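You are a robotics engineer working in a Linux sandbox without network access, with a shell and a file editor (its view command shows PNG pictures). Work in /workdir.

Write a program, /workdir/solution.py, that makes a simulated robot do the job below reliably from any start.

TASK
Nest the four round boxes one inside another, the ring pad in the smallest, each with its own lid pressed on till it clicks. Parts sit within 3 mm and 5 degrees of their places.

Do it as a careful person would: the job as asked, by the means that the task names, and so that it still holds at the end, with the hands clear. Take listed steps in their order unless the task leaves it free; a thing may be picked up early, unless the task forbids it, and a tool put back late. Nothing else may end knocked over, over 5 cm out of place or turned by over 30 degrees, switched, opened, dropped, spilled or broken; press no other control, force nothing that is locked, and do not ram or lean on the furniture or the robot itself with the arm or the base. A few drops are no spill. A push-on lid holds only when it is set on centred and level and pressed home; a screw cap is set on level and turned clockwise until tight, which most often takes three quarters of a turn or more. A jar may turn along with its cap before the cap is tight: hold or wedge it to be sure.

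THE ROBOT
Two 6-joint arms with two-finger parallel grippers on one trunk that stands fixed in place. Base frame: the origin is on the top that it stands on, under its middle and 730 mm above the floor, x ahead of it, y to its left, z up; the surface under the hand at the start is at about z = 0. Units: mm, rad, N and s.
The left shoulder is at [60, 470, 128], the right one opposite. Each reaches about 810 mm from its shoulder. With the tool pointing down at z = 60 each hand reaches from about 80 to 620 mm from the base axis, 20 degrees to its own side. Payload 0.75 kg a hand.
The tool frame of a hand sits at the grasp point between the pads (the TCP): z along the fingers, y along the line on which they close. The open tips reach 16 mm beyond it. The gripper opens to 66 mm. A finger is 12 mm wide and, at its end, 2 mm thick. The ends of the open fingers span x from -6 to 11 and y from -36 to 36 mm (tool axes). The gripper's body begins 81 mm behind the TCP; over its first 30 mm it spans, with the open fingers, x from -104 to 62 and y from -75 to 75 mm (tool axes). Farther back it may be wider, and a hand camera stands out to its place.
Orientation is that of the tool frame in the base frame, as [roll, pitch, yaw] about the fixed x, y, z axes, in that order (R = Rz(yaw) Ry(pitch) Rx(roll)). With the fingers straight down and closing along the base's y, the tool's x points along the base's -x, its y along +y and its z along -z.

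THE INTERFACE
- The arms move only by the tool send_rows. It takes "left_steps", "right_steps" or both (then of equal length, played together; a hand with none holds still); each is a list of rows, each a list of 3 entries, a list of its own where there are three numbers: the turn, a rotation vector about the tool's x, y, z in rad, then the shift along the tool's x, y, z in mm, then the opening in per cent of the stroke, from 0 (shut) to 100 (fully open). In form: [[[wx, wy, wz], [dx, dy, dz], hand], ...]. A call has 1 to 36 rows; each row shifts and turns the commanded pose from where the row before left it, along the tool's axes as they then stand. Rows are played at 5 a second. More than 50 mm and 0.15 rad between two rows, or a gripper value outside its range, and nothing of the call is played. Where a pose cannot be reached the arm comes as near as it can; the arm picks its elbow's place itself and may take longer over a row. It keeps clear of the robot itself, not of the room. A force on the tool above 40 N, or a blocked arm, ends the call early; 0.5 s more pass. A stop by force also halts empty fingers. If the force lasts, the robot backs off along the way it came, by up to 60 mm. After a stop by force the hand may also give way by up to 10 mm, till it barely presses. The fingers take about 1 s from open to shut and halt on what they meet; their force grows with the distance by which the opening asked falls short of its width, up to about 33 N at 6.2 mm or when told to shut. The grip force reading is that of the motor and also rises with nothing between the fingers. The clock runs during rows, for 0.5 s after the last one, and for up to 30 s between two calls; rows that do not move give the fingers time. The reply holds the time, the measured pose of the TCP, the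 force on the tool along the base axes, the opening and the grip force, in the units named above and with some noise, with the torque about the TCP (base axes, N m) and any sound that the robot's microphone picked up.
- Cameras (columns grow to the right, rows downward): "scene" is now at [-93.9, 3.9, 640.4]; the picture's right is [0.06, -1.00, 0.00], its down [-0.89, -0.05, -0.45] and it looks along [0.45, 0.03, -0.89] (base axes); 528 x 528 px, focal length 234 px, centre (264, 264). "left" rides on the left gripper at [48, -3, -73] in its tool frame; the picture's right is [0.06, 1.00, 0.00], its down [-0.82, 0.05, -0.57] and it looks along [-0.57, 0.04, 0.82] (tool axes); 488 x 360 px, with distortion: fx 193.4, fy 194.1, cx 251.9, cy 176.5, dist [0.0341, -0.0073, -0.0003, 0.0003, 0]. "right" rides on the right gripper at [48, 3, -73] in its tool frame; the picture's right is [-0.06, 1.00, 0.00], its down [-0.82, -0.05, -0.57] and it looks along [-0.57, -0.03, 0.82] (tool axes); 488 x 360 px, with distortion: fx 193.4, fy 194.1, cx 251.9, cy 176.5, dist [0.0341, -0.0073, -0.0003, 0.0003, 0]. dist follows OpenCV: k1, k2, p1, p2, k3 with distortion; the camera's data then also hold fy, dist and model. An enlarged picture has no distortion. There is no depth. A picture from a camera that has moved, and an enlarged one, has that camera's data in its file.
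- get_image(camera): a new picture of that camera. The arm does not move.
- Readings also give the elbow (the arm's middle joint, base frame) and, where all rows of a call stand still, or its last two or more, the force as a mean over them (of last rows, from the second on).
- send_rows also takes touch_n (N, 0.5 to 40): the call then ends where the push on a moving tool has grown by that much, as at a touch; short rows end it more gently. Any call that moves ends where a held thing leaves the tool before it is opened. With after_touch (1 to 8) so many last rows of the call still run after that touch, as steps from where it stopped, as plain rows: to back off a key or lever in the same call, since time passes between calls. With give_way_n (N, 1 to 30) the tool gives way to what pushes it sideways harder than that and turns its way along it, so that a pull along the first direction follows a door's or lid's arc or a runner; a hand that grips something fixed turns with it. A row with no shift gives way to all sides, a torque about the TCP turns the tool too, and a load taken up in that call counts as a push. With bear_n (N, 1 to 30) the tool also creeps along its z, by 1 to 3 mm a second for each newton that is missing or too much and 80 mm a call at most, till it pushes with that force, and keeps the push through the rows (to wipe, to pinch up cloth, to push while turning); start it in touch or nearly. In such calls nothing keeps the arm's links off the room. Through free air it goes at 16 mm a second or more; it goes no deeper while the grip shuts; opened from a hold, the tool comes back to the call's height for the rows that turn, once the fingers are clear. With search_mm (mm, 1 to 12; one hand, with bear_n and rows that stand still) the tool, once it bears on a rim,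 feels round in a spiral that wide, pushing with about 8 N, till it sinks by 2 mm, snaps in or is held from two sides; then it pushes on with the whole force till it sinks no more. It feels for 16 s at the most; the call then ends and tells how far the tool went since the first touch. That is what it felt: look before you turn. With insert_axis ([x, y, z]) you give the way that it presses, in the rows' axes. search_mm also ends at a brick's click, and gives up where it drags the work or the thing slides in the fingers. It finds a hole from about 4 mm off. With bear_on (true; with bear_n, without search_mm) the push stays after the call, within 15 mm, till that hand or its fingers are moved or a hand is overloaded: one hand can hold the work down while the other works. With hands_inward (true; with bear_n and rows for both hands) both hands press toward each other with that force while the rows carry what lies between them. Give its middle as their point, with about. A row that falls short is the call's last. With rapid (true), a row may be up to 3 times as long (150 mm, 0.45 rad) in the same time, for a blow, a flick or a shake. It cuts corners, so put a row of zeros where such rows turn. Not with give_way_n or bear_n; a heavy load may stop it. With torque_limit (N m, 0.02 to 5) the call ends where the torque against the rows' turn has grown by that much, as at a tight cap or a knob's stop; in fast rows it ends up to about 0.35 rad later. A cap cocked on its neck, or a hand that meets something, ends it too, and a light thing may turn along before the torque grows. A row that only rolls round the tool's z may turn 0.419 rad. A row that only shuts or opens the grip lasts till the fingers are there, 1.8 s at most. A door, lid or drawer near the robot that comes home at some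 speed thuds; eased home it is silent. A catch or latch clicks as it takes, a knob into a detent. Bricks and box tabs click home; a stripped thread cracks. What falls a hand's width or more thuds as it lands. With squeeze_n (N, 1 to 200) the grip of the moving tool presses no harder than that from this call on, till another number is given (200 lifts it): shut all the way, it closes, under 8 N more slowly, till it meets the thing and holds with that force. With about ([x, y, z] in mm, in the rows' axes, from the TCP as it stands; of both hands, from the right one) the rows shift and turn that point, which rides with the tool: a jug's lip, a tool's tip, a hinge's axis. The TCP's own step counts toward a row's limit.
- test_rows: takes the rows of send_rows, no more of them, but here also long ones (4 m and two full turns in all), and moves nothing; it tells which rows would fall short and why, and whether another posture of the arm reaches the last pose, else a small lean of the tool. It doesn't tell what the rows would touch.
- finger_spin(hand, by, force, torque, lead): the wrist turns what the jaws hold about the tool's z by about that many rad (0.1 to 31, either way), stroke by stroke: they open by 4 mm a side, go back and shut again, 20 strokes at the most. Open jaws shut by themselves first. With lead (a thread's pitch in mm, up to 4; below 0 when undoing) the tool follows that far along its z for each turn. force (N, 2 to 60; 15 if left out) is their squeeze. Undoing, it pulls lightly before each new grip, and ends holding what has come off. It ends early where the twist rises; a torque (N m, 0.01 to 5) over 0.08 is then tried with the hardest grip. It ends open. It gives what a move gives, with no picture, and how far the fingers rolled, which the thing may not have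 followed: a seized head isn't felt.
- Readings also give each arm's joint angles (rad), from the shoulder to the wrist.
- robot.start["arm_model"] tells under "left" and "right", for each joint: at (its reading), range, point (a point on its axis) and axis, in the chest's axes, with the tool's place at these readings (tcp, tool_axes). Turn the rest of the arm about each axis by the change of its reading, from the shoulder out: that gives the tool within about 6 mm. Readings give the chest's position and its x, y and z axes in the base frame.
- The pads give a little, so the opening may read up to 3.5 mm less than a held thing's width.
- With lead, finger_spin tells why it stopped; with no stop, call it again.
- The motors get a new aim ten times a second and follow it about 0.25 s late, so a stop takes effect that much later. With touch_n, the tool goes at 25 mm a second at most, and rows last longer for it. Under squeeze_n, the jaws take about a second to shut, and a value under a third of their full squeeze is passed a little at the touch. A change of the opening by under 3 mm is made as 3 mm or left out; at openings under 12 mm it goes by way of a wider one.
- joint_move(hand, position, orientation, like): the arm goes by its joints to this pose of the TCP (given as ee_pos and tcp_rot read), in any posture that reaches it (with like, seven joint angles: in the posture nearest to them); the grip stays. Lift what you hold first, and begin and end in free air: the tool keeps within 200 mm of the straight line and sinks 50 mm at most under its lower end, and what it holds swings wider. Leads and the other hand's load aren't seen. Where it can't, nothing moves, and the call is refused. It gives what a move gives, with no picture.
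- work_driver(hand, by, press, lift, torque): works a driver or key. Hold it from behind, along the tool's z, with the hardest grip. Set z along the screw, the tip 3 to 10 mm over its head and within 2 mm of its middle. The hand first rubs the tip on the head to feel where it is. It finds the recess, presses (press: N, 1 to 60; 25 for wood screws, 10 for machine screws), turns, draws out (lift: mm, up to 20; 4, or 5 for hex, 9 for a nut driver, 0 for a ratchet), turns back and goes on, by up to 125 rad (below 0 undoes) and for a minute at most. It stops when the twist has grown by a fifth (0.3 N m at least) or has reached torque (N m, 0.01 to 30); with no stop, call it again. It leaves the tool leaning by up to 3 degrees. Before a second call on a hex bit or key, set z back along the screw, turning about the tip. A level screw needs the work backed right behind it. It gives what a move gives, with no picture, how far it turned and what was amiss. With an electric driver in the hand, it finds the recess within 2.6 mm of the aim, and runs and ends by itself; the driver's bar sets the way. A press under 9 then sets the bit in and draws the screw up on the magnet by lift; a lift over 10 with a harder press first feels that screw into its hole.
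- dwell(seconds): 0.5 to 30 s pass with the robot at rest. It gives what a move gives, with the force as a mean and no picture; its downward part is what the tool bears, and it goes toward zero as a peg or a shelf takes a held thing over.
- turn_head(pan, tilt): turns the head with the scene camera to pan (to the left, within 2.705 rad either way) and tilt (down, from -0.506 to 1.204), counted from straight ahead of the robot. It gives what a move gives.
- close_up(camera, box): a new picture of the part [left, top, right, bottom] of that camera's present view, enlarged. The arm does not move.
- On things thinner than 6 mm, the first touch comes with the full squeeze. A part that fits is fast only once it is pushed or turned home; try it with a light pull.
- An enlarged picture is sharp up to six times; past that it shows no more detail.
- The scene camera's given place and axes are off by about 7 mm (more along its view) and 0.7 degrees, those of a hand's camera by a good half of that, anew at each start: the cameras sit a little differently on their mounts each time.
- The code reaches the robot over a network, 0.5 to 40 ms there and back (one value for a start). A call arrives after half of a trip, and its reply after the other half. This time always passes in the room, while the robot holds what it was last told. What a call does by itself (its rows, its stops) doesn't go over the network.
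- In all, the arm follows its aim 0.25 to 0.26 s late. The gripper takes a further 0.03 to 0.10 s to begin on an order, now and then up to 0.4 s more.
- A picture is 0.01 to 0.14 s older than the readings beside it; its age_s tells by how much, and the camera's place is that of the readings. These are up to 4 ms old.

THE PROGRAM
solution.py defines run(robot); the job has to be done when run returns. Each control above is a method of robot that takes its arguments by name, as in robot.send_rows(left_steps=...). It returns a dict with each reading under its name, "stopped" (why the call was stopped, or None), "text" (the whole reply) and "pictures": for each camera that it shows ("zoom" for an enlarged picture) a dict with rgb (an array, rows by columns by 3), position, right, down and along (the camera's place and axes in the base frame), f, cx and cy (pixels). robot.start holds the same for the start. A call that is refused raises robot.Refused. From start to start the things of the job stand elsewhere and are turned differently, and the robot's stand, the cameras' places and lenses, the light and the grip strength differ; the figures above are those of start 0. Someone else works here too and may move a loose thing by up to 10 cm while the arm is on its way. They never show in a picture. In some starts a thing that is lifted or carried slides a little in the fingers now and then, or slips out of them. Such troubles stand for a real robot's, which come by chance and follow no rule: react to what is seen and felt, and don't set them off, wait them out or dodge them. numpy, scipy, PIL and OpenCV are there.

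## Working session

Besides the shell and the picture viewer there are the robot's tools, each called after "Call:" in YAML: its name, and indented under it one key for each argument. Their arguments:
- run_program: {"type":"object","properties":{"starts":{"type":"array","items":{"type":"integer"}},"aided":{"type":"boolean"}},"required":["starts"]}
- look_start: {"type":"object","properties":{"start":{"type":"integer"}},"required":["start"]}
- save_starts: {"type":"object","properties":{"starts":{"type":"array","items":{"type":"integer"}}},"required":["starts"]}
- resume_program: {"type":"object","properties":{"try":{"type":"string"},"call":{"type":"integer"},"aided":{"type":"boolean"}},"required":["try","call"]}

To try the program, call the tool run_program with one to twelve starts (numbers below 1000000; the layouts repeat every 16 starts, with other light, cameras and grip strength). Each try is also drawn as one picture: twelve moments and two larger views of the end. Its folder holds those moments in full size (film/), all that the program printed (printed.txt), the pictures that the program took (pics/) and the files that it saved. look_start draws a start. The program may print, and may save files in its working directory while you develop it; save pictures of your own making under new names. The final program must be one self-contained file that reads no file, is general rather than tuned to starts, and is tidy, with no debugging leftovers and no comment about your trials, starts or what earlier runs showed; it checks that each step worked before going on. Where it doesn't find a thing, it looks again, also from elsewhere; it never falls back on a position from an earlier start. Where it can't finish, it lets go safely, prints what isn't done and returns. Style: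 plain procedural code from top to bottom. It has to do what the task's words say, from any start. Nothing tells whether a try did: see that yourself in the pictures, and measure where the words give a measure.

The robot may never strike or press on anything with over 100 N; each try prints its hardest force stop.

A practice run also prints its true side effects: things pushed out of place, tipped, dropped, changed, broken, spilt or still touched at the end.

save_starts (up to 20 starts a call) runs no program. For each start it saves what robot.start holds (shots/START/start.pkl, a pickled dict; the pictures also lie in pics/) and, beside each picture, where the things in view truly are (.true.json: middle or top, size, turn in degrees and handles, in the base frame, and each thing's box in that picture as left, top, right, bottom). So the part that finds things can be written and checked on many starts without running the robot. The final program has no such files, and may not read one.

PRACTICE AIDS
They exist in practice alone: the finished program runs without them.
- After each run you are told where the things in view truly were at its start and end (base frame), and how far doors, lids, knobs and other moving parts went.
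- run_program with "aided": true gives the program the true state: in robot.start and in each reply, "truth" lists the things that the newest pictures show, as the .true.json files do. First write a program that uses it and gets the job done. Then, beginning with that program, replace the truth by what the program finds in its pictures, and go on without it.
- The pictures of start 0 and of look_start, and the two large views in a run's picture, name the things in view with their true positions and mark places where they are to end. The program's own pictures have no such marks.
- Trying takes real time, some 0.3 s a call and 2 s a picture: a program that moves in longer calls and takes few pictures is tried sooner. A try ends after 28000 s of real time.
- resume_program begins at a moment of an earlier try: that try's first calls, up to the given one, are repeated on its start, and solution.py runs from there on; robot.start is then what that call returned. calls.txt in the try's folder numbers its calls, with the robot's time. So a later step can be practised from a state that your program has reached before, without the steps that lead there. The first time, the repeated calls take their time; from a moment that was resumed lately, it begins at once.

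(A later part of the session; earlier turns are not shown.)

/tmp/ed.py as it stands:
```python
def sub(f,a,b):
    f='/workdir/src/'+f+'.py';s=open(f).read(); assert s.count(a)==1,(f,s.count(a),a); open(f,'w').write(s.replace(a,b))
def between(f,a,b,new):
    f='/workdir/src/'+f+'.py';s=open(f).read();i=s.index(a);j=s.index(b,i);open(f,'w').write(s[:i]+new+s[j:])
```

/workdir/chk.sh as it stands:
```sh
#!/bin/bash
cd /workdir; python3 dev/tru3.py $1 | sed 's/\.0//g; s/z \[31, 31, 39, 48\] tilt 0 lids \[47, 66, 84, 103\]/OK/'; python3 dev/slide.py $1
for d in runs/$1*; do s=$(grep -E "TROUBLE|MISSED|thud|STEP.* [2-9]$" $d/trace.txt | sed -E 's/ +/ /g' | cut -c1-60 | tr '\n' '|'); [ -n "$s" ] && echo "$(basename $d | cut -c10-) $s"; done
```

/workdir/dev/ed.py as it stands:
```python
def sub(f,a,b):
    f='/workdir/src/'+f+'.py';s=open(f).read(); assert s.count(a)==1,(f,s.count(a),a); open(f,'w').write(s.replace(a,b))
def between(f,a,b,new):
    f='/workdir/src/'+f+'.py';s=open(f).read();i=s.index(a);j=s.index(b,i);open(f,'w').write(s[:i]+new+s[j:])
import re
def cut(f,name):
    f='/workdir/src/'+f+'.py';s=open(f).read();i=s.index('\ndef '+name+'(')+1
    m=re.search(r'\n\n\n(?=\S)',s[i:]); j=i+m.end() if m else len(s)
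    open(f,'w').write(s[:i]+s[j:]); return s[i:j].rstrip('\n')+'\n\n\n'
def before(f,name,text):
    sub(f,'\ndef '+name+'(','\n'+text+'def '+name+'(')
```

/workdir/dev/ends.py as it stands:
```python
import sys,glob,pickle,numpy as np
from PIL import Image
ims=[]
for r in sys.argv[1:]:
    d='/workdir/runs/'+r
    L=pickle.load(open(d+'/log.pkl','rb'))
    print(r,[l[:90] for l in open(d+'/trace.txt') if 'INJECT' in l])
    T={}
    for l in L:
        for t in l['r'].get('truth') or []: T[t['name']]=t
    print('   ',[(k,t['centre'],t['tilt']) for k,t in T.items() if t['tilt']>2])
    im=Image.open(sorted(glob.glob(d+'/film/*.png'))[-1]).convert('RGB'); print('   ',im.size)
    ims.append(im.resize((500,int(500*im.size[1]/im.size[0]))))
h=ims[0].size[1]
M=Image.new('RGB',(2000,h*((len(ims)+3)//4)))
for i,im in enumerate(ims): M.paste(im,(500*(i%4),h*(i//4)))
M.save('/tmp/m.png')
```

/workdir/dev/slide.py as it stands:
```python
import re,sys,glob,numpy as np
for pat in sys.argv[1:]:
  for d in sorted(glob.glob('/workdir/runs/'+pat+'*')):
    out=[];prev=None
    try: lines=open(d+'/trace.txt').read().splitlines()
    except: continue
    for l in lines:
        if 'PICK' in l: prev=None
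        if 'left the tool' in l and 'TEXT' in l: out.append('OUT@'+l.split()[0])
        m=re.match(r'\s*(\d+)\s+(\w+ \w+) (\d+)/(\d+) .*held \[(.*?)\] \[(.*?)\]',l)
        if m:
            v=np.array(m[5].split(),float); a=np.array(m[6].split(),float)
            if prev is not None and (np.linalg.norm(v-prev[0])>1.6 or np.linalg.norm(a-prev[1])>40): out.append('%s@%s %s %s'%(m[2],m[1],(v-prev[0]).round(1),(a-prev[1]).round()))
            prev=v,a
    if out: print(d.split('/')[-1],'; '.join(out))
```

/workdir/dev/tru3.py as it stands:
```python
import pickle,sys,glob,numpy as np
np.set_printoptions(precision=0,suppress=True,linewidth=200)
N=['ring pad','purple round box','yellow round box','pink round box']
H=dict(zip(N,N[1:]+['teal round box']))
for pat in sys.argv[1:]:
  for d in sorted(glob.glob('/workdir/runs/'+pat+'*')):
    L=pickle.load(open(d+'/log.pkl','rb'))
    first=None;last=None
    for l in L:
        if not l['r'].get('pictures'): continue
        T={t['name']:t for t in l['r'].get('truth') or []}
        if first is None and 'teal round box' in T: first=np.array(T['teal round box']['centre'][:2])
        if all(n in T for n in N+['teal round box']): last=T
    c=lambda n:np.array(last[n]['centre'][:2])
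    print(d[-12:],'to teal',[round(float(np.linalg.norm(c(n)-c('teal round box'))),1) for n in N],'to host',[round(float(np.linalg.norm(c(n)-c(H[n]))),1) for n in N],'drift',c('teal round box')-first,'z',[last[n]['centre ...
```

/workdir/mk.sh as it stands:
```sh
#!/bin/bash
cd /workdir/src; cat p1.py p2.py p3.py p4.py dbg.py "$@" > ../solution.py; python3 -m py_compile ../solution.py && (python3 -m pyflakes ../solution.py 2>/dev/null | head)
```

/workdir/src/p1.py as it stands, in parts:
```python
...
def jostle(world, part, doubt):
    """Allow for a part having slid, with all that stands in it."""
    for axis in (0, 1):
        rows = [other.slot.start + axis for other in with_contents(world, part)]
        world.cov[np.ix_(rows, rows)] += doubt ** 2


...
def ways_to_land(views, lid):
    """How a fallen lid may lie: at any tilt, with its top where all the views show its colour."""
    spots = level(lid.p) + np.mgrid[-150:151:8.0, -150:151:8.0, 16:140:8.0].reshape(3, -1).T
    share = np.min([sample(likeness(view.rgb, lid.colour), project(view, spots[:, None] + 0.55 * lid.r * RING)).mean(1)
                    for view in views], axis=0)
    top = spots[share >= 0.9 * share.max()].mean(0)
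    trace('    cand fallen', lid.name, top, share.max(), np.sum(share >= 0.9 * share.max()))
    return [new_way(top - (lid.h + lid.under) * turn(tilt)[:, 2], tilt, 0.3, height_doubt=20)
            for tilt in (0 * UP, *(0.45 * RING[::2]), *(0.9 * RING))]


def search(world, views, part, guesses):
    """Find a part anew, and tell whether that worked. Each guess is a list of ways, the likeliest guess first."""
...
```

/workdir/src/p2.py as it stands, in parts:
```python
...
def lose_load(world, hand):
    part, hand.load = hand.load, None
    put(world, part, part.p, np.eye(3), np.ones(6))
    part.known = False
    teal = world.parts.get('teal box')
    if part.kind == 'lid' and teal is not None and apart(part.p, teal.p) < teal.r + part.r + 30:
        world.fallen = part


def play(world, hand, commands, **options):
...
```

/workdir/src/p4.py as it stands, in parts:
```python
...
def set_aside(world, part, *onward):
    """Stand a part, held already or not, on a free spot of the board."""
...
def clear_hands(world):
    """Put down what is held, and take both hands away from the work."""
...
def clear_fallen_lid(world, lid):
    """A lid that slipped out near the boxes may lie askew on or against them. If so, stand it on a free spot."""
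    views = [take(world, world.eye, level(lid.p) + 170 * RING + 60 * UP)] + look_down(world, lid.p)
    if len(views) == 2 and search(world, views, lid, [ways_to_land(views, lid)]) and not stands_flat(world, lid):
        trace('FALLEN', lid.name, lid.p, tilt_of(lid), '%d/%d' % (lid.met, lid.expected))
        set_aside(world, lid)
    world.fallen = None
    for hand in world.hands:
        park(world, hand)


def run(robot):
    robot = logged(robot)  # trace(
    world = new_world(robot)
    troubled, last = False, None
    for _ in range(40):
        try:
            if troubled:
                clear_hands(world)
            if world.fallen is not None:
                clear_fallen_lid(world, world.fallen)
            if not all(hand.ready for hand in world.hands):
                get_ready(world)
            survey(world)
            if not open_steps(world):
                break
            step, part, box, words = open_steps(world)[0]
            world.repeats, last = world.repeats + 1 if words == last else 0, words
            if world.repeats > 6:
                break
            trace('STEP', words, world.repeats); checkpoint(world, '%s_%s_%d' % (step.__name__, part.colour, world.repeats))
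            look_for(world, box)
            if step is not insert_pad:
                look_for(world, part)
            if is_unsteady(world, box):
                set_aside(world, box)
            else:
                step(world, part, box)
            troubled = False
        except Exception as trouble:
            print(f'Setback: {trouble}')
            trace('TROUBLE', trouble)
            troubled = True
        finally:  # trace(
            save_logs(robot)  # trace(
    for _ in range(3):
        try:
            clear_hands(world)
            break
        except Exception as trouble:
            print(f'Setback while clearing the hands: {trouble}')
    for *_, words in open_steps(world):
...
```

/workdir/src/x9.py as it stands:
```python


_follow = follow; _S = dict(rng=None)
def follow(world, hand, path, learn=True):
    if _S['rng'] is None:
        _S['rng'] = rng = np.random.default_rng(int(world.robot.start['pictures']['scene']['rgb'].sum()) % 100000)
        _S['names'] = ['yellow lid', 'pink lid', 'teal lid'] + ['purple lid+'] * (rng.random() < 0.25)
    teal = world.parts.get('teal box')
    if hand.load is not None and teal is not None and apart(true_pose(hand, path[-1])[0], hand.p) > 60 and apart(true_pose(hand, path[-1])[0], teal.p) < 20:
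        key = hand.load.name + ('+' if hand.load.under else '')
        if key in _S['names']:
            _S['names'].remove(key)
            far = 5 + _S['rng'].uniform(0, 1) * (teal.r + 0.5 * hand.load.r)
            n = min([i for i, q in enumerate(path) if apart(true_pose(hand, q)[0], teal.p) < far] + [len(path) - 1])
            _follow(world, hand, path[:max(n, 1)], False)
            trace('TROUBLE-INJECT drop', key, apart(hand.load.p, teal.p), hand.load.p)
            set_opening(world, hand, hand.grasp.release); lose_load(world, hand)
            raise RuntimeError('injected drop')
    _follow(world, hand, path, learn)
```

Call:
run_program:
  starts: [160,161,162,163,164,165,166,167,168,169,170,171]
  aided: true

```text
start 160: the program ran to its end; ended at 1922 s after 541 calls; force stops 0; side effects: none; picture: runs/033_start160/film.png
truly, at the start (base frame, mm): pink round box middle [151.0, -274.0, 45.0], turned 17.0 degrees; yellow round box middle [401.0, 136.0, 34.0], turned -105.0 degrees; purple round box middle [118.0, -97.0, 22.0], turned 144.0 degrees; ring pad middle [100.0, -25.0, 20.0], turned -48.0 degrees; teal round lid middle [177.0, 292.0, 28.0], turned -169.0 degrees; pink round lid middle [354.0, -170.0, 26.0], turned 98.0 degrees; yellow round lid middle [348.0, 330.0, 25.0], turned 98.0 degrees; purple round lid middle [402.0, 10.0, 23.0], turned -98.0 degrees; teal round box middle [245.0, 5.0, 57.0], turned -90.0 degrees; round box board middle [245.0, 5.0, 5.0], turned 90.0 degrees
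truly, at the end (base frame, mm): pink round box middle [238.0, 10.0, 48.0], turned 4.0 degrees; yellow round box middle [248.0, 18.0, 40.0], turned -130.0 degrees; purple round box middle [255.0, 23.0, 47.0], turned 103.0 degrees; teal round lid middle [177.0, 292.0, 28.0], turned -169.0 degrees; pink round lid middle [354.0, -170.0, 26.0], turned 98.0 degrees; yellow round lid middle [348.0, 330.0, 25.0], turned 98.0 degrees; purple round lid middle [267.0, 29.0, 39.0], turned -51.0 degrees
Setback: the purple lid does not lie as it seemed to
Setback: injected drop
Setback: the purple lid is not where it should be
Setback: the purple lid is not where it should be
Setback: the purple lid is not where it should be
Setback: the purple lid is not where it should be
Setback: the purple lid is not where it should be
Setback: the purple lid is not where it should be
Setback: the purple lid is not where it should be
Setback: the purple lid is not where it should be
Setback: the purple lid is not where it should be
Setback: the fingers missed the purple lid
Setback: no hand can take the purple lid to its place
Setback: the purple lid is not where it should be
Setback: the purple lid is not where it should be
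Setback: the purple lid is not where it should be
Setback: the purple lid is not where it should be
Setback: the purple lid is not where it should be
Setback: the purple lid is not where it should be
Setback: the purple lid is not where it should be
Setback: the purple lid is not where it should be
Setback: the purple lid is not where it should be
Setback: the purple lid is not where it should be
Setback: the purple lid is not where it should be
Setback: the purple lid is not where it should be
Setback: the purple lid is not where it should be
Setback: the purple lid is not where it should be
Setback: no hand can take the purple lid to its place
Setback: no hand can take the purple lid to its place
Setback: the purple lid is not where it should be
Setback: the purple lid is not where it should be
Setback: the purple lid is not where it should be
Setback: the purple lid is not where it should be
Setback: the purple lid is not where it should be
Setback: the purple lid is not where it should be
Not done: the purple box in the middle of the yellow one
Not done: the lid on the yellow box
Not done: the yellow box in the middle of the pink one
Not done: the lid on the pink box
Not done: the pink box in the middle of the teal one
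Not done: the lid on the teal box

start 161: the program ran to its end; ended at 712 s after 444 calls; force stops 0; side effects: none; picture: runs/033_start161/film.png
truly, at the start (base frame, mm): pink round box middle [147.0, -266.0, 45.0], turned -121.0 degrees; yellow round box middle [440.0, 147.0, 34.0], turned 15.0 degrees; purple round box middle [143.0, -8.0, 22.0], turned -97.0 degrees; ring pad middle [169.0, 77.0, 20.0], turned 113.0 degrees; teal round lid middle [223.0, 299.0, 28.0], turned 69.0 degrees; pink round lid middle [393.0, -229.0, 26.0], turned 81.0 degrees; yellow round lid middle [412.0, 284.0, 25.0], turned 29.0 degrees; purple round lid middle [446.0, -8.0, 23.0], turned 94.0 degrees; teal round box middle [295.0, 5.0, 57.0], turned -90.0 degrees; round box board middle [295.0, 5.0, 5.0], turned 90.0 degrees
truly, at the end (base frame, mm): teal round lid middle [298.0, 7.0, 103.0], turned 53.0 degrees
Setback: injected drop
Setback: injected drop
Setback: injected drop

start 162: the program ran to its end; ended at 741 s after 287 calls; force stops 0; side effects: none; picture: runs/033_start162/film.png
truly, at the start (base frame, mm): pink round box middle [249.0, -391.0, 43.0], turned 157.0 degrees; yellow round box middle [486.0, 102.0, 34.0], turned 10.0 degrees; purple round box middle [204.0, -128.0, 22.0], turned 159.0 degrees; ring pad middle [237.0, 45.0, 20.0], turned 89.0 degrees; teal round lid middle [289.0, 256.0, 28.0], turned -72.0 degrees; pink round lid middle [484.0, -298.0, 26.0], turned -35.0 degrees; yellow round lid middle [480.0, 264.0, 23.0], turned -47.0 degrees; purple round lid middle [306.0, -182.0, 23.0], turned -19.0 degrees; teal round box middle [345.0, -45.0, 57.0], turned -90.0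 degrees; round box board middle [345.0, -45.0, 5.0], turned 90.0 degrees
truly, at the end (base frame, mm): pink round box middle [353.0, -45.0, 48.0], turned -155.0 degrees; yellow round box middle [362.0, -48.0, 40.0], turned -1.0 degrees; teal round lid middle [289.0, 256.0, 28.0], turned -72.0 degrees; pink round lid middle [484.0, -298.0, 26.0], turned -35.0 degrees; yellow round lid middle [458.0, 56.0, 25.0], turned -21.0 degrees; purple round lid middle [362.0, -49.0, 47.0], turned -14.0 degrees; teal round box middle [345.0, -43.0, 57.0], turned -89.0 degrees; round box board middle [345.0, -45.0, 5.0], turned 90.0 degrees
Setback: injected drop
Setback: no hand can take the yellow lid to its place
Setback: no hand can take the yellow lid to its place
Setback: no hand can take the yellow lid to its place
Setback: no hand can take the yellow lid to its place
Setback: no hand can take the yellow lid to its place
Setback: no hand can take the yellow lid to its place
Setback: no hand can take the yellow lid to its place
Setback: no hand can take the yellow lid to its place
Setback: no hand can take the yellow lid to its place
Setback: no hand can take the yellow lid to its place
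Not done: the lid on the yellow box
Not done: the yellow box in the middle of the pink one
Not done: the lid on the pink box
Not done: the pink box in the middle of the teal one
Not done: the lid on the teal box

start 163: the program ran to its end; ended at 817 s after 501 calls; force stops 0; side effects: none; picture: runs/033_start163/film.png
truly, at the start (base frame, mm): pink round box middle [136.0, -297.0, 45.0], turned 104.0 degrees; yellow round box middle [459.0, 117.0, 33.0], turned 103.0 degrees; purple round box middle [196.0, -159.0, 22.0], turned -119.0 degrees; ring pad middle [183.0, 91.0, 20.0], turned 167.0 degrees; teal round lid middle [233.0, 240.0, 28.0], turned -90.0 degrees; pink round lid middle [400.0, -288.0, 26.0], turned 35.0 degrees; yellow round lid middle [429.0, 346.0, 21.0], turned 129.0 degrees; purple round lid middle [432.0, 8.0, 23.0], turned 28.0 degrees; teal round box middle [295.0, 5.0, 57.0], turned -90.0 degrees; round box board middle [295.0, 5.0, 5.0], turned 90.0 degrees
truly, at the end (base frame, mm): teal round lid middle [299.0, 0.0, 103.0], turned -101.0 degrees
Setback: the purple lid is not where it should be
Setback: injected drop
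Setback: injected drop
Setback: injected drop

start 164: the program ran to its end; ended at 421 s after 267 calls; force stops 0; side effects: none; picture: runs/033_start164/film.png
truly, at the start (base frame, mm): pink round box middle [173.0, -255.0, 45.0], turned 161.0 degrees; yellow round box middle [449.0, 114.0, 34.0], turned 92.0 degrees; purple round box middle [151.0, -38.0, 22.0], turned 177.0 degrees; ring pad middle [149.0, 58.0, 20.0], turned 69.0 degrees; teal round lid middle [233.0, 240.0, 28.0], turned -90.0 degrees; pink round lid middle [387.0, -182.0, 26.0], turned 103.0 degrees; yellow round lid middle [393.0, 354.0, 22.0], turned 113.0 degrees; purple round lid middle [366.0, -337.0, 20.0], turned -168.0 degrees; teal round box middle [295.0, 5.0, 57.0], turned -90.0 degrees; round box board middle [295.0, 5.0, 5.0], turned 90.0 degrees
truly, at the end (base frame, mm): pink round box middle [290.0, 10.0, 48.0], turned 147.0 degrees; yellow round box middle [299.0, 13.0, 40.0], turned 71.0 degrees; teal round lid middle [233.0, 240.0, 28.0], turned -90.0 degrees; pink round lid middle [387.0, -182.0, 26.0], turned 103.0 degrees; yellow round lid middle [428.0, 152.0, 25.0], turned -151.0 degrees; purple round lid middle [298.0, 13.0, 47.0], turned -96.0 degrees
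Setback: the yellow lid is not where it should be
Setback: injected drop
Setback: the fingers missed the yellow lid
Setback: the fingers missed the yellow lid
Setback: the fingers missed the yellow lid
Setback: the fingers missed the yellow lid
Setback: the fingers missed the yellow lid
Not done: the lid on the yellow box
Not done: the yellow box in the middle of the pink one
Not done: the lid on the pink box
Not done: the pink box in the middle of the teal one
Not done: the lid on the teal box

start 165: the program ran to its end; ended at 408 s after 259 calls; force stops 0; side effects: none; picture: runs/033_start165/film.png
truly, at the start (base frame, mm): pink round box middle [170.0, -280.0, 45.0], turned -28.0 degrees; yellow round box middle [390.0, 170.0, 34.0], turned -90.0 degrees; purple round box middle [190.0, -120.0, 22.0], turned -90.0 degrees; ring pad middle [147.0, -23.0, 20.0], turned 41.0 degrees; teal round lid middle [219.0, 325.0, 28.0], turned 31.0 degrees; pink round lid middle [392.0, -256.0, 26.0], turned -48.0 degrees; yellow round lid middle [426.0, 288.0, 25.0], turned 28.0 degrees; purple round lid middle [405.0, -105.0, 23.0], turned -90.0 degrees; teal round box middle [295.0, 5.0, 57.0], turned -90.0 degrees; round box board middle [295.0, 5.0, 5.0], turned 90.0 degrees
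truly, at the end (base frame, mm): pink round box middle [304.0, 4.0, 48.0], turned -4.0 degrees; yellow round box middle [313.0, 6.0, 40.0], turned -125.0 degrees; teal round lid middle [219.0, 325.0, 28.0], turned 31.0 degrees; pink round lid middle [392.0, -256.0, 26.0], turned -48.0 degrees; yellow round lid middle [407.0, 111.0, 25.0], turned -94.0 degrees; purple round lid middle [313.0, 6.0, 47.0], turned -123.0 degrees
Setback: injected drop
Setback: the fingers missed the yellow lid
Setback: the fingers missed the yellow lid
Setback: the fingers missed the yellow lid
Setback: the fingers missed the yellow lid
Setback: the fingers missed the yellow lid
Setback: the fingers missed the yellow lid
Not done: the lid on the yellow box
Not done: the yellow box in the middle of the pink one
Not done: the lid on the pink box
Not done: the pink box in the middle of the teal one
Not done: the lid on the teal box

start 166: the program ran to its end; ended at 1576 s after 521 calls; force stops 0; side effects: none; picture: runs/033_start166/film.png
truly, at the start (base frame, mm): pink round box middle [184.0, -282.0, 45.0], turned 88.0 degrees; yellow round box middle [450.0, 141.0, 34.0], turned 77.0 degrees; purple round box middle [159.0, -158.0, 22.0], turned 40.0 degrees; ring pad middle [175.0, 23.0, 20.0], turned 5.0 degrees; teal round lid middle [223.0, 302.0, 28.0], turned -56.0 degrees; pink round lid middle [353.0, -273.0, 26.0], turned 5.0 degrees; yellow round lid middle [441.0, 296.0, 25.0], turned 149.0 degrees; purple round lid middle [435.0, -95.0, 23.0], turned 74.0 degrees; teal round box middle [295.0, 5.0, 57.0], turned -90.0 degrees; round box board middle [295.0, 5.0, 5.0], turned 90.0 degrees
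truly, at the end (base frame, mm): pink round box middle [305.0, 3.0, 48.0], turned 116.0 degrees; yellow round box middle [314.0, 6.0, 40.0], turned 38.0 degrees; purple round box middle [325.0, 10.0, 48.0], turned -117.0 degrees; teal round lid middle [223.0, 302.0, 28.0], turned -56.0 degrees; pink round lid middle [353.0, -273.0, 26.0], turned 5.0 degrees; yellow round lid middle [441.0, 296.0, 25.0], turned 149.0 degrees; purple round lid middle [319.0, 9.0, 33.0], turned 178.0 degrees
Setback: injected drop
Setback: the purple lid is not where it should be
Setback: the purple lid is not where it should be
Setback: the purple lid is not where it should be
Setback: the purple lid is not where it should be
Setback: the purple lid is not where it should be
Setback: the purple lid is not where it should be
Setback: the purple lid is not where it should be
Setback: the purple lid is not where it should be
Setback: the purple lid is not where it should be
Setback: the purple lid is not where it should be
Setback: the purple lid is not where it should be
Setback: the purple lid is not where it should be
Setback: the purple lid is not where it should be
Setback: the purple lid is not where it should be
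Setback: the purple lid is not where it should be
Setback: the purple lid is not where it should be
Setback: the purple lid is not where it should be
Setback: the purple lid is not where it should be
Setback: the purple lid is not where it should be
Setback: the purple lid is not where it should be
Setback: the purple lid is not where it should be
Setback: the purple lid is not where it should be
Setback: the purple lid is not where it should be
Setback: the purple lid is not where it should be
Setback: the purple lid is not where it should be
Setback: the purple lid is not where it should be
Setback: the purple lid is not where it should be
Setback: the purple lid is not where it should be
Setback: the purple lid is not where it should be
Setback: the purple lid is not where it should be
Setback: the purple lid is not where it should be
Setback: the purple lid is not where it should be
Setback: the purple lid is not where it should be
Setback: the purple lid is not where it should be
Setback: the purple lid is not where it should be
Not done: the purple box in the middle of the yellow one
Not done: the lid on the yellow box
Not done: the yellow box in the middle of the pink one
Not done: the lid on the pink box
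Not done: the pink box in the middle of the teal one
Not done: the lid on the teal box

start 167: the program ran to its end; ended at 725 s after 277 calls; force stops 0; side effects: none; picture: runs/033_start167/film.png
truly, at the start (base frame, mm): pink round box middle [246.0, -269.0, 45.0], turned -157.0 degrees; yellow round box middle [479.0, 212.0, 34.0], turned -131.0 degrees; purple round box middle [206.0, 89.0, 22.0], turned 124.0 degrees; ring pad middle [230.0, -9.0, 20.0], turned 103.0 degrees; teal round lid middle [280.0, 344.0, 28.0], turned -42.0 degrees; pink round lid middle [432.0, -281.0, 25.0], turned 139.0 degrees; yellow round lid middle [486.0, 356.0, 23.0], turned -148.0 degrees; purple round lid middle [480.0, 79.0, 23.0], turned 104.0 degrees; teal round box middle [345.0, 55.0, 57.0], turned -90.0 degrees; round box board middle [345.0, 55.0, 5.0], turned 90.0 degrees
truly, at the end (base frame, mm): pink round box middle [353.0, 55.0, 48.0], turned -124.0 degrees; yellow round box middle [361.0, 60.0, 40.0], turned -156.0 degrees; teal round lid middle [280.0, 344.0, 28.0], turned -42.0 degrees; pink round lid middle [432.0, -282.0, 25.0], turned 139.0 degrees; yellow round lid middle [452.0, 158.0, 25.0], turned 97.0 degrees; purple round lid middle [361.0, 60.0, 47.0], turned 154.0 degrees; teal round box middle [345.0, 55.0, 57.0], turned -90.0 degrees; round box board middle [345.0, 55.0, 5.0], turned 90.0 degrees
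Setback: the left arm was stopped: stopped in row 10 (left hand): the held thing left the tool; the commanded pose is now the measured one
Setback: injected drop
Setback: no hand can take the yellow lid to its place
Setback: no hand can take the yellow lid to its place
Setback: no hand can take the yellow lid to its place
Setback: no hand can take the yellow lid to its place
Setback: no hand can take the yellow lid to its place
Setback: no hand can take the yellow lid to its place
Setback: no hand can take the yellow lid to its place
Setback: no hand can take the yellow lid to its place
Setback: no hand can take the yellow lid to its place
Setback: no hand can take the yellow lid to its place
Not done: the lid on the yellow box
Not done: the yellow box in the middle of the pink one
Not done: the lid on the pink box
Not done: the pink box in the middle of the teal one
Not done: the lid on the teal box

start 168: the program ran to its end; ended at 511 s after 303 calls; force stops 0; side effects: none; picture: runs/033_start168/film.png
truly, at the start (base frame, mm): pink round box middle [172.0, -287.0, 44.0], turned 177.0 degrees; yellow round box middle [460.0, 138.0, 34.0], turned -161.0 degrees; purple round box middle [219.0, -97.0, 22.0], turned -28.0 degrees; ring pad middle [230.0, -13.0, 20.0], turned -103.0 degrees; teal round lid middle [278.0, 210.0, 28.0], turned 81.0 degrees; pink round lid middle [334.0, -379.0, 26.0], turned -13.0 degrees; yellow round lid middle [467.0, 262.0, 25.0], turned -69.0 degrees; purple round lid middle [503.0, -159.0, 23.0], turned 27.0 degrees; teal round box middle [345.0, -45.0, 57.0], turned -90.0 degrees; round box board middle [345.0, -45.0, 5.0], turned 90.0 degrees
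truly, at the end (base frame, mm): pink round box middle [338.0, -37.0, 48.0], turned 163.0 degrees; yellow round box middle [347.0, -36.0, 40.0], turned -174.0 degrees; teal round lid middle [278.0, 210.0, 28.0], turned 81.0 degrees; pink round lid middle [334.0, -380.0, 26.0], turned -13.0 degrees; yellow round lid middle [430.0, 72.0, 25.0], turned 14.0 degrees; purple round lid middle [346.0, -37.0, 47.0], turned 33.0 degrees; teal round box middle [344.0, -44.0, 57.0], turned -90.0 degrees; round box board middle [345.0, -45.0, 5.0], turned 90.0 degrees
Setback: injected drop
Setback: the fingers missed the yellow lid
Setback: the fingers missed the yellow lid
Setback: the fingers missed the yellow lid
Setback: the fingers missed the yellow lid
Setback: the fingers missed the yellow lid
Setback: the fingers missed the yellow lid
Not done: the lid on the yellow box
Not done: the yellow box in the middle of the pink one
Not done: the lid on the pink box
Not done: the pink box in the middle of the teal one
Not done: the lid on the teal box

start 169: the program ran to its end; ended at 1074 s after 607 calls; force stops 0; side effects: none; picture: runs/033_start169/film.png
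truly, at the start (base frame, mm): pink round box middle [204.0, -212.0, 45.0], turned 162.0 degrees; yellow round box middle [486.0, 155.0, 34.0], turned -7.0 degrees; purple round box middle [201.0, -93.0, 22.0], turned -114.0 degrees; ring pad middle [212.0, 9.0, 20.0], turned 126.0 degrees; teal round lid middle [270.0, 321.0, 28.0], turned -61.0 degrees; pink round lid middle [448.0, -273.0, 26.0], turned -54.0 degrees; yellow round lid middle [493.0, 330.0, 21.0], turned -35.0 degrees; purple round lid middle [495.0, -4.0, 23.0], turned -151.0 degrees; teal round box middle [345.0, 5.0, 57.0], turned -90.0 degrees; round box board middle [345.0, 5.0, 5.0], turned 90.0 degrees
truly, at the end (base frame, mm): pink round box middle [354.0, 7.0, 48.0], turned -157.0 degrees; yellow round box middle [350.0, 8.0, 40.0], turned -60.0 degrees; teal round lid middle [270.0, 321.0, 28.0], turned -61.0 degrees; pink round lid middle [448.0, -273.0, 26.0], turned -54.0 degrees; yellow round lid middle [470.0, 144.0, 25.0], turned -19.0 degrees; purple round lid middle [350.0, 8.0, 47.0], turned -169.0 degrees
Setback: injected drop
Setback: the fingers missed the yellow lid
Setback: the fingers missed the yellow lid
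Setback: the fingers missed the yellow lid
Setback: the fingers missed the yellow lid
Setback: the fingers missed the yellow lid
Setback: the fingers missed the yellow lid
Setback: the fingers missed the yellow lid
Setback: the fingers missed the yellow lid
Setback: the fingers missed the yellow lid
Setback: the fingers missed the yellow lid
Setback: the fingers missed the yellow lid
Setback: the fingers missed the yellow lid
Setback: the fingers missed the yellow lid
Setback: the fingers missed the yellow lid
Setback: the fingers missed the yellow lid
Setback: the fingers missed the yellow lid
Setback: the fingers missed the yellow lid
Setback: the fingers missed the yellow lid
Setback: the fingers missed the yellow lid
Setback: the fingers missed the yellow lid
Setback: the fingers missed the yellow lid
Setback: the fingers missed the yellow lid
Setback: the fingers missed the yellow lid
Setback: the fingers missed the yellow lid
Setback: the fingers missed the yellow lid
Setback: the fingers missed the yellow lid
Setback: the fingers missed the yellow lid
Setback: the yellow lid is not where it should be
Setback: the fingers missed the yellow lid
Setback: the fingers missed the yellow lid
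Setback: the fingers missed the yellow lid
Setback: the fingers missed the yellow lid
Setback: the fingers missed the yellow lid
Not done: the lid on the yellow box
Not done: the yellow box in the middle of the pink one
Not done: the lid on the pink box
Not done: the pink box in the middle of the teal one
Not done: the lid on the teal box

start 170: the program ran to its end; ended at 878 s after 280 calls; force stops 0; side effects: none; picture: runs/033_start170/film.png
truly, at the start (base frame, mm): pink round box middle [202.0, -271.0, 45.0], turned -104.0 degrees; yellow round box middle [420.0, 203.0, 34.0], turned 169.0 degrees; purple round box middle [160.0, 37.0, 22.0], turned -93.0 degrees; ring pad middle [170.0, 110.0, 20.0], turned -90.0 degrees; teal round lid middle [233.0, 240.0, 28.0], turned -90.0 degrees; pink round lid middle [373.0, -277.0, 26.0], turned -74.0 degrees; yellow round lid middle [403.0, 331.0, 25.0], turned -128.0 degrees; purple round lid middle [413.0, -57.0, 23.0], turned 2.0 degrees; teal round box middle [295.0, 5.0, 57.0], turned -90.0 degrees; round box board middle [295.0, 5.0, 5.0], turned 90.0 degrees
truly, at the end (base frame, mm): pink round box middle [289.0, 11.0, 48.0], turned -110.0 degrees; yellow round box middle [297.0, 13.0, 40.0], turned 127.0 degrees; purple round box middle [297.0, 13.0, 31.0], turned -79.0 degrees; teal round lid middle [233.0, 240.0, 28.0], turned -90.0 degrees; pink round lid middle [373.0, -277.0, 26.0], turned -74.0 degrees; yellow round lid middle [381.0, 129.0, 25.0], turned 92.0 degrees; purple round lid middle [297.0, 13.0, 47.0], turned 1.0 degrees
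Setback: injected drop
Setback: no hand can take the yellow lid to its place
Setback: no hand can take the yellow lid to its place
Setback: no hand can take the yellow lid to its place
Setback: no hand can take the yellow lid to its place
Setback: no hand can take the yellow lid to its place
Setback: no hand can take the yellow lid to its place
Setback: no hand can take the yellow lid to its place
Setback: no hand can take the yellow lid to its place
Setback: no hand can take the yellow lid to its place
Setback: no hand can take the yellow lid to its place
Setback: no hand can take the yellow lid to its place
Setback: no hand can take the yellow lid to its place
Setback: no hand can take the yellow lid to its place
Setback: no hand can take the yellow lid to its place
Setback: no hand can take the yellow lid to its place
Setback: no hand can take the yellow lid to its place
Not done: the lid on the yellow box
Not done: the yellow box in the middle of the pink one
Not done: the lid on the pink box
Not done: the pink box in the middle of the teal one
Not done: the lid on the teal box

start 171: the program ran to its end; ended at 470 s after 280 calls; force stops 0; side effects: none; picture: runs/033_start171/film.png
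truly, at the start (base frame, mm): pink round box middle [213.0, -243.0, 45.0], turned -172.0 degrees; yellow round box middle [471.0, 153.0, 34.0], turned -4.0 degrees; purple round box middle [201.0, -62.0, 22.0], turned -113.0 degrees; ring pad middle [205.0, 10.0, 20.0], turned 138.0 degrees; teal round lid middle [268.0, 142.0, 28.0], turned -173.0 degrees; pink round lid middle [415.0, -232.0, 26.0], turned 21.0 degrees; yellow round lid middle [432.0, 289.0, 24.0], turned 4.0 degrees; purple round lid middle [497.0, -91.0, 23.0], turned 58.0 degrees; teal round box middle [345.0, -45.0, 57.0], turned -90.0 degrees; round box board middle [345.0, -45.0, 5.0], turned 90.0 degrees
truly, at the end (base frame, mm): pink round box middle [340.0, -38.0, 48.0], turned 170.0 degrees; yellow round box middle [348.0, -41.0, 40.0], turned -22.0 degrees; teal round lid middle [268.0, 142.0, 28.0], turned -173.0 degrees; pink round lid middle [415.0, -232.0, 26.0], turned 21.0 degrees; yellow round lid middle [431.0, 77.0, 25.0], turned -41.0 degrees; purple round lid middle [348.0, -41.0, 47.0], turned 29.0 degrees; teal round box middle [345.0, -45.0, 57.0], turned -90.0 degrees; round box board middle [345.0, -45.0, 5.0], turned 90.0 degrees
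Setback: injected drop
Setback: the fingers missed the yellow lid
Setback: the fingers missed the yellow lid
Setback: the fingers missed the yellow lid
Setback: the fingers missed the yellow lid
Setback: the fingers missed the yellow lid
Setback: the fingers missed the yellow lid
Not done: the lid on the yellow box
Not done: the yellow box in the middle of the pink one
Not done: the lid on the pink box
Not done: the pink box in the middle of the teal one
Not done: the lid on the teal box
```

```bash
cd /workdir; python3 dev/ends.py 033_start160 033_start162 033_start164 033_start165 033_start166 033_start167 033_start168 033_start169 033_start170 033_start171 | grep -v "640, 400"; for s in 161 163; do grep -E "INJECT|FALLEN|ASIDE|cand fallen" runs/033_start$s/trace.txt | cut -c1-150; done; ./chk.sh 033 | head -14 | cut -c1-150
```

```text
033_start160 ['  315 TROUBLE-INJECT drop purple lid+ 22.345 [224.57   3.95 144.97]\n']
    [('purple round box', [255.0, 23.0, 47.0], 122), ('ring pad', [256.0, 23.0, 45.0], 123), ('purple round lid', [267.0, 29.0, 39.0], 122)]
033_start162 ['  374 TROUBLE-INJECT drop yellow lid 79.785 [411.14  15.62 136.69]\n']
    [('yellow round lid', [458.0, 56.0, 25.0], 180)]
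033_start164 ['  311 TROUBLE-INJECT drop yellow lid 116.225 [380.52  93.21 130.71]\n']
    [('yellow round lid', [428.0, 152.0, 25.0], 180)]
033_start165 ['  274 TROUBLE-INJECT drop yellow lid 84.840 [361.31  60.37 131.24]\n']
    [('yellow round lid', [407.0, 111.0, 25.0], 180)]
033_start166 ['  254 TROUBLE-INJECT drop purple lid+ 62.218 [255.37 -40.85 159.76]\n']
    [('purple round box', [325.0, 10.0, 48.0], 159), ('ring pad', [325.0, 11.0, 45.0], 159), ('purple round lid', [319.0, 9.0, 33.0], 159)]
033_start167 ['  359 TROUBLE-INJECT drop yellow lid 74.928 [400.33 109.25 134.37]\n']
    [('pink round lid', [432.0, -282.0, 25.0], 8), ('yellow round lid', [452.0, 158.0, 25.0], 180)]
033_start168 ['  372 TROUBLE-INJECT drop yellow lid 65.297 [381.73   9.32 130.24]\n']
    [('pink round lid', [334.0, -380.0, 26.0], 8), ('yellow round lid', [430.0, 72.0, 25.0], 180)]
033_start169 ['  309 TROUBLE-INJECT drop yellow lid 106.740 [418.6   79.39 132.31]\n']
    [('yellow round lid', [470.0, 144.0, 25.0], 180)]
033_start170 ['  284 TROUBLE-INJECT drop yellow lid 74.171 [335.89  63.56 130.56]\n']
    [('yellow round lid', [381.0, 129.0, 25.0], 180)]
033_start171 ['  330 TROUBLE-INJECT drop yellow lid 73.843 [387.39  15.12 141.19]\n']
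    [('yellow round lid', [431.0, 77.0, 25.0], 180)]
  297 TROUBLE-INJECT drop yellow lid 46.729 [323.53  37.29 130.23]
  310     cand fallen yellow lid [323.13  24.68  64.31] 1.0 77
  310 FALLEN yellow lid [312.85  32.74  83.69] 0.565 262/279
  310 ASIDE yellow lid [300. 140.   9.] 0.947
  460 TROUBLE-INJECT drop pink lid 10.842 [302.58  -9.1  131.93]
  472     cand fallen pink lid [314.22 -11.14  69.35] 1.0 281
  472 FALLEN pink lid [300.44  -7.    79.2 ] 0.290 191/218
  472 ASIDE pink lid [ 240. -140.    9.] 0.736
  606 TROUBLE-INJECT drop teal lid 15.851 [296.62  15.24 147.78]
  619     cand fallen teal lid [302.73  23.68  51.  ] 1.0 494
  619 FALLEN teal lid [296.62  16.06  98.02] 0.257 216/234
  619 ASIDE teal lid [240. 160.   9.] 0.773
  350 TROUBLE-INJECT drop yellow lid 36.613 [323.49  34.25 131.77]
  362     cand fallen yellow lid [312.64  13.16  46.84] 0.99831414 69
  362 FALLEN yellow lid [311.6   21.98  77.94] 0.676 259/289
  362 ASIDE yellow lid [ 260. -120.    9.] 0.940
  498 TROUBLE-INJECT drop pink lid 105.610 [360.39 -79.59 133.53]
  510     cand fallen pink lid [361.55 -61.33  59.56] 0.66614294 9
  510 FALLEN pink lid [358.53 -76.86  59.28] 0.956 269/292
  510 ASIDE pink lid [ 380. -120.    9.] 0.354
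  676 TROUBLE-INJECT drop teal lid 90.742 [288.45  96.   153.79]
  688     cand fallen teal lid [294.47 101.29  50.2 ] 1.0 153
  688 FALLEN teal lid [288.2   93.55  64.98] 0.795 240/258
  688 ASIDE teal lid [340. 180.   9.] 0.504
033_start160 to teal [20.6, 20.1, 13.2, 9.4] to host [1, 8.6, 12.8, 9.4] drift [1. 0.] z [45, 47, 40, 48] tilt 123 lids [39, 25, 26, 28]
033_start161 to teal [2.2, 1, 0, 0] to host [1.4, 1, 0, 0] drift [3. 2.] OK
033_start162 to teal [18, 18, 17.7, 8.2] to host [0, 1, 9.5, 8.2] drift [0. 2.] z [31, 31, 40, 48] tilt 180 lids [47, 25, 26, 28]
033_start163 to teal [1, 0, 0, 0] to host [1, 0, 0, 0] drift [ 4. -5.] OK
033_start164 to teal [8.1, 8.2, 8.5, 7.8] to host [1, 1, 9.5, 7.8] drift [1. 0.] z [31, 31, 40, 48] tilt 180 lids [47, 25, 26, 28]
033_start165 to teal [18, 18, 18, 9.1] to host [1, 0, 9.2, 9.1] drift [0. 0.] z [31, 31, 40, 48] tilt 180 lids [47, 25, 26, 28]
033_start166 to teal [30.6, 30.4, 19, 10.2] to host [1, 11.7, 9.5, 10.2] drift [0. 0.] z [45, 48, 40, 48] tilt 159 lids [33, 25, 26, 28]
033_start167 to teal [16.8, 16.8, 16.8, 8] to host [0, 0, 9.4, 8] drift [0. 0.] z [31, 31, 40, 48] tilt 180 lids [47, 25, 25, 28]
033_start168 to teal [6.3, 7.3, 8.5, 9.2] to host [1, 1.4, 9.1, 9.2] drift [-1.  1.] z [31, 31, 40, 48] tilt 180 lids [47, 25, 26, 28]
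033_start169 to teal [6.4, 5.8, 5.8, 9.2] to host [1, 0, 4.1, 9.2] drift [0. 0.] z [31, 31, 40, 48] tilt 180 lids [47, 25, 26, 28]
033_start170 to teal [8, 8.2, 8.2, 8.5] to host [2, 0, 8.2, 8.5] drift [0. 0.] z [31, 31, 40, 48] tilt 180 lids [47, 25, 26, 28]
033_start171 to teal [5, 5, 5, 8.6] to host [0, 0, 8.5, 8.6] drift [0. 0.] z [31, 31, 40, 48] tilt 180 lids [47, 25, 26, 28]
033_start165 grey pad@54 [ 0.9 -0.   3.6] [9. 0.]
033_start167 purple lid@114 [-0.9  0.   1.9] [30.  2.]; OUT@214
```

View /tmp/m.png

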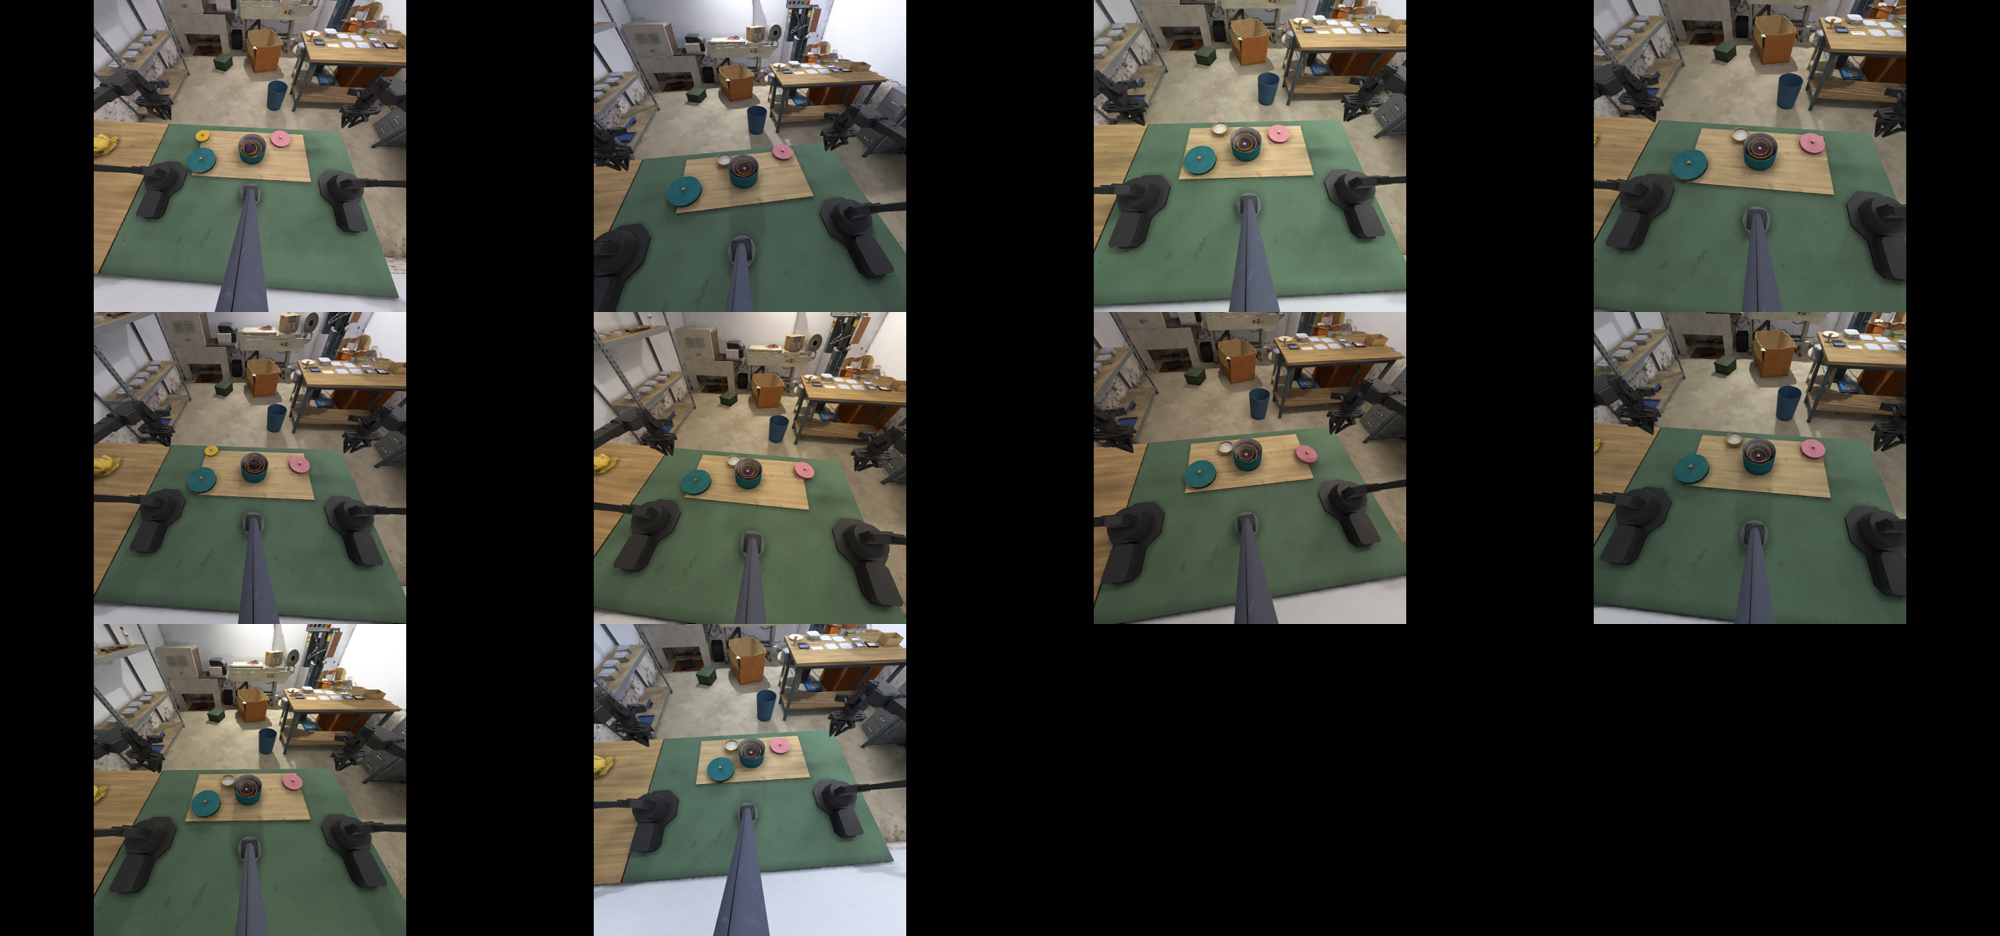

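```bash
cd /workdir/dev && python3 - <<'E'
from ed import *
sub('p4','''    troubled, last = False, None
''','''    setbacks, last = 0, None
''')
sub('p4','''            if troubled:
                clear_hands(world)
            if world.fallen is not None:
                clear_fallen_lid(world, world.fallen)
''','''            if setbacks:
                clear_hands(world)
            if world.fallen is not None and setbacks < 4:
                clear_fallen_lid(world, world.fallen)
            world.fallen = None
''')
sub('p4','''        set_aside(world, lid)
    world.fallen = None
''','''        set_aside(world, lid)
''')
sub('p4','            troubled = False\n','            setbacks = 0\n')
sub('p4','            troubled = True\n','            setbacks += 1\n')
E
cd /workdir; for s in 162 164 170; do grep -A60 "INJECT" runs/033_start$s/trace.txt | grep -vE "   fit| way | move" | cut -c1-150 | head -8; done; for s in 161 163; do grep -E "move" runs/033_start$s/trace.txt | awk '{print $0}' | python3 -c "
import sys,re,numpy as np
F=[(np.linalg.norm([float(x) for x in re.search(r'F \[(.*?)\]',l).group(1).split()]),l.split()[0]) for l in sys.stdin if 'F [' in l]
print(sorted(F)[-4:])"; done; grep -A75 "FALLEN teal" runs/033_start163/trace.txt | grep -vE "   fit| way " | cut -c1-170 | head -32
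```

```text
  374 TROUBLE-INJECT drop yellow lid 79.785 [411.14  15.62 136.69]
  376 TROUBLE injected drop
  388     cand fallen yellow lid [363.42 -33.17  42.  ] 0.422261 4
  388    dz yellow lid 21.411 0.798
  388 FALLEN yellow lid [372.1  -50.31  36.42] 0.798 58/121
  388 TROUBLE no hand can take the yellow lid to its place
  428     cand fallen yellow lid [360.11 -54.3   46.  ] 0.36681905 4
  311 TROUBLE-INJECT drop yellow lid 116.225 [380.52  93.21 130.71]
  312 TROUBLE injected drop
  322     cand fallen yellow lid [333.12  60.18  34.67] 0.3222809 6
  328    board [302.   8.   9.]
  328     cand yellow lid [425. 150.   9.] 0.265
  328    dz yellow lid 1.004 0.070
  328 STEP the lid on the yellow box 2
  328 CHECKPOINT close_box_yellow_2 call 209
  284 TROUBLE-INJECT drop yellow lid 74.171 [335.89  63.56 130.56]
  285 TROUBLE injected drop
  296     cand fallen yellow lid [281.89  21.46  48.  ] 0.39734915 2
  296    dz yellow lid 10.183 0.357
  296 FALLEN yellow lid [302.66   5.82  22.19] 0.357 27/49
  296 TROUBLE no hand can take the yellow lid to its place
  330     cand fallen yellow lid [292.13  24.34  30.4 ] 0.41141343 5
[(np.float64(19.40798804616285), '106'), (np.float64(20.842984431218095), '683'), (np.float64(21.12084278621476), '325'), (np.float64(21.596990531090203), '316')]
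[(np.float64(23.43693665989649), '638'), (np.float64(24.24664925304113), '788'), (np.float64(24.42027845869084), '780'), (np.float64(26.33704615176121), '244')]
  688 FALLEN teal lid [288.2   93.55  64.98] 0.795 240/258
  688 ASIDE teal lid [340. 180.   9.] 0.504
  688 PICK teal lid left lean 0.000 side 0 bearings -1.026 -0.803 cost 0.504
  695    move l [280.4 154.  123.9] short [-0.6 -0.4  0.8] [ 1.4 -2.8  2.7  8.  -2.1 -6.6] F [-3.9  3.5  0.9] st 297
  695    dz teal lid 56.350 0.790
  695    teal lid 65/69 [288.65  92.57  65.35] axis [-104.  703.]
  697    move l [282.2 129.2 100.9] short [1.  0.1 1.2] [-0.5 -3.4  1.7  5.9 -5.5 -4.8] F [-1.4  4.4 -0.7] st 303
  697    dz teal lid 56.570 0.792
  697    teal lid 54/58 [288.48  92.74  65.57] axis [-103.  704.]
  700    move l [286.7 108.8  86.2] short [-0.8  1.7 -2.8] [ 0.1  1.4  7.1  4.2 -4.  -6.6] F [0.4 3.1 3.7] st 310
  702    move l [285.9 111.   83.3] short [ 0.  -0.5 -0. ] [ 1.4  1.1 -2.  -3.2 -0.5 -5.8] F [ 4.3 -3.8  0.6] st 310
  703 gap 14.400 of 16.000
  706    move l [282.8 110.6 108.9] short [ 0.9 -0.6  4.9] [ -0.1  -8.6  -6.3 -13.5   2.9  18.7] F [ 4.  -2.5 -5. ] st 320
  706    teal lid 143/206 [288.83  87.29  90.67] axis [-98. 710.] held [-4.67  0.68 30.11] [9. 4.]
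  715    move l [336.  181.5  57. ] short [0.3 1.1 2.1] [-1.3 -5.1 -0.1 -2.3  4.8 -2.5] F [ 1.5 -1.1  0.1] st 427
  717    move l [335.  182.7  41.7] short [ 1.4 -0.1  1.4] [-2.1 -1.4 -3.3 -0.7  1.4  3. ] F [-1.9  2.9 -3.1] st 422
  719    move l [334.7 182.4  39.8] short [ 1.7  0.2 -2.2] [-3.6  8.6 -5.1  0.4  0.2  0.3] F [ 0.4 -0.5  4.5] st 420
  723    move l [333.9 181.6  80.4] short [ 1.4  0.2 -0.7] [-2.5  4.8 -4.3 -0.9  1.7 -0.6] F [ 6.5 -5.7 -0.5] st 433
  723    teal lid 184/202 [339.19 178.41   8.98] axis [-0. -0.]
  729    move l [329.1 450.9 183.8] short [1.  0.4 0.2] [-1.5  4.8 -5.1 -0.3  2.6 -2.5] F [ 7.2 -2.4  4. ] st 384
  729    board [298.   8.   9.]
  729 MISSED teal box 27 156
  729 MISSED pink lid 27 126
  729     cand teal box [265. -25.   9.] 0.550
  729     cand teal box [270.  45.   9.] 0.438
  729     cand teal box [250. -75.   9.] 0.431
  729     cand teal box [305.   0.   9.] 0.418
  729     cand teal box [215. 100.   9.] 0.333
  729     cand teal box [200. -90.   9.] 0.235
  729     cand pink lid [405. -70.   9.] 0.272
  729     cand pink lid [425.  25.   9.] 0.251
  729     cand pink lid [425. -35.   9.] 0.244
```

```bash
cd /workdir/dev && python3 - <<'E'
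from ed import *
sub('p1','''    top = spots[share >= 0.9 * share.max()].mean(0)
''','''    if share.max() < 0.55:
        return []
    top = spots[share >= 0.9 * share.max()].mean(0)
''')
sub('p2','''        world.fallen = part
''','''        world.fallen = part
        jostle(world, teal, 3)
''')
E
cd /workdir; sed -i "s/ + \['purple lid+'\] \* (rng.random() < 0.25)//; s/far = 5 + _S\['rng'\].uniform(0, 1) \* (teal.r + 0.5 \* hand.load.r)/far = 5 + _S['rng'].uniform(0, 1) * (teal.r + 0.5 * hand.load.r if key != 'yellow lid' else 50)/" src/x9.py; cat src/x9.py | sed -n 5,14p; ./mk.sh x9.py
```

```text
    if _S['rng'] is None:
        _S['rng'] = rng = np.random.default_rng(int(world.robot.start['pictures']['scene']['rgb'].sum()) % 100000)
        _S['names'] = ['yellow lid', 'pink lid', 'teal lid']
    teal = world.parts.get('teal box')
    if hand.load is not None and teal is not None and apart(true_pose(hand, path[-1])[0], hand.p) > 60 and apart(true_pose(hand, path[-1])[0], teal.p) < 20:
        key = hand.load.name + ('+' if hand.load.under else '')
        if key in _S['names']:
            _S['names'].remove(key)
            far = 5 + _S['rng'].uniform(0, 1) * (teal.r + 0.5 * hand.load.r if key != 'yellow lid' else 50)
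            n = min([i for i, q in enumerate(path) if apart(true_pose(hand, q)[0], teal.p) < far] + [len(path) - 1])
```

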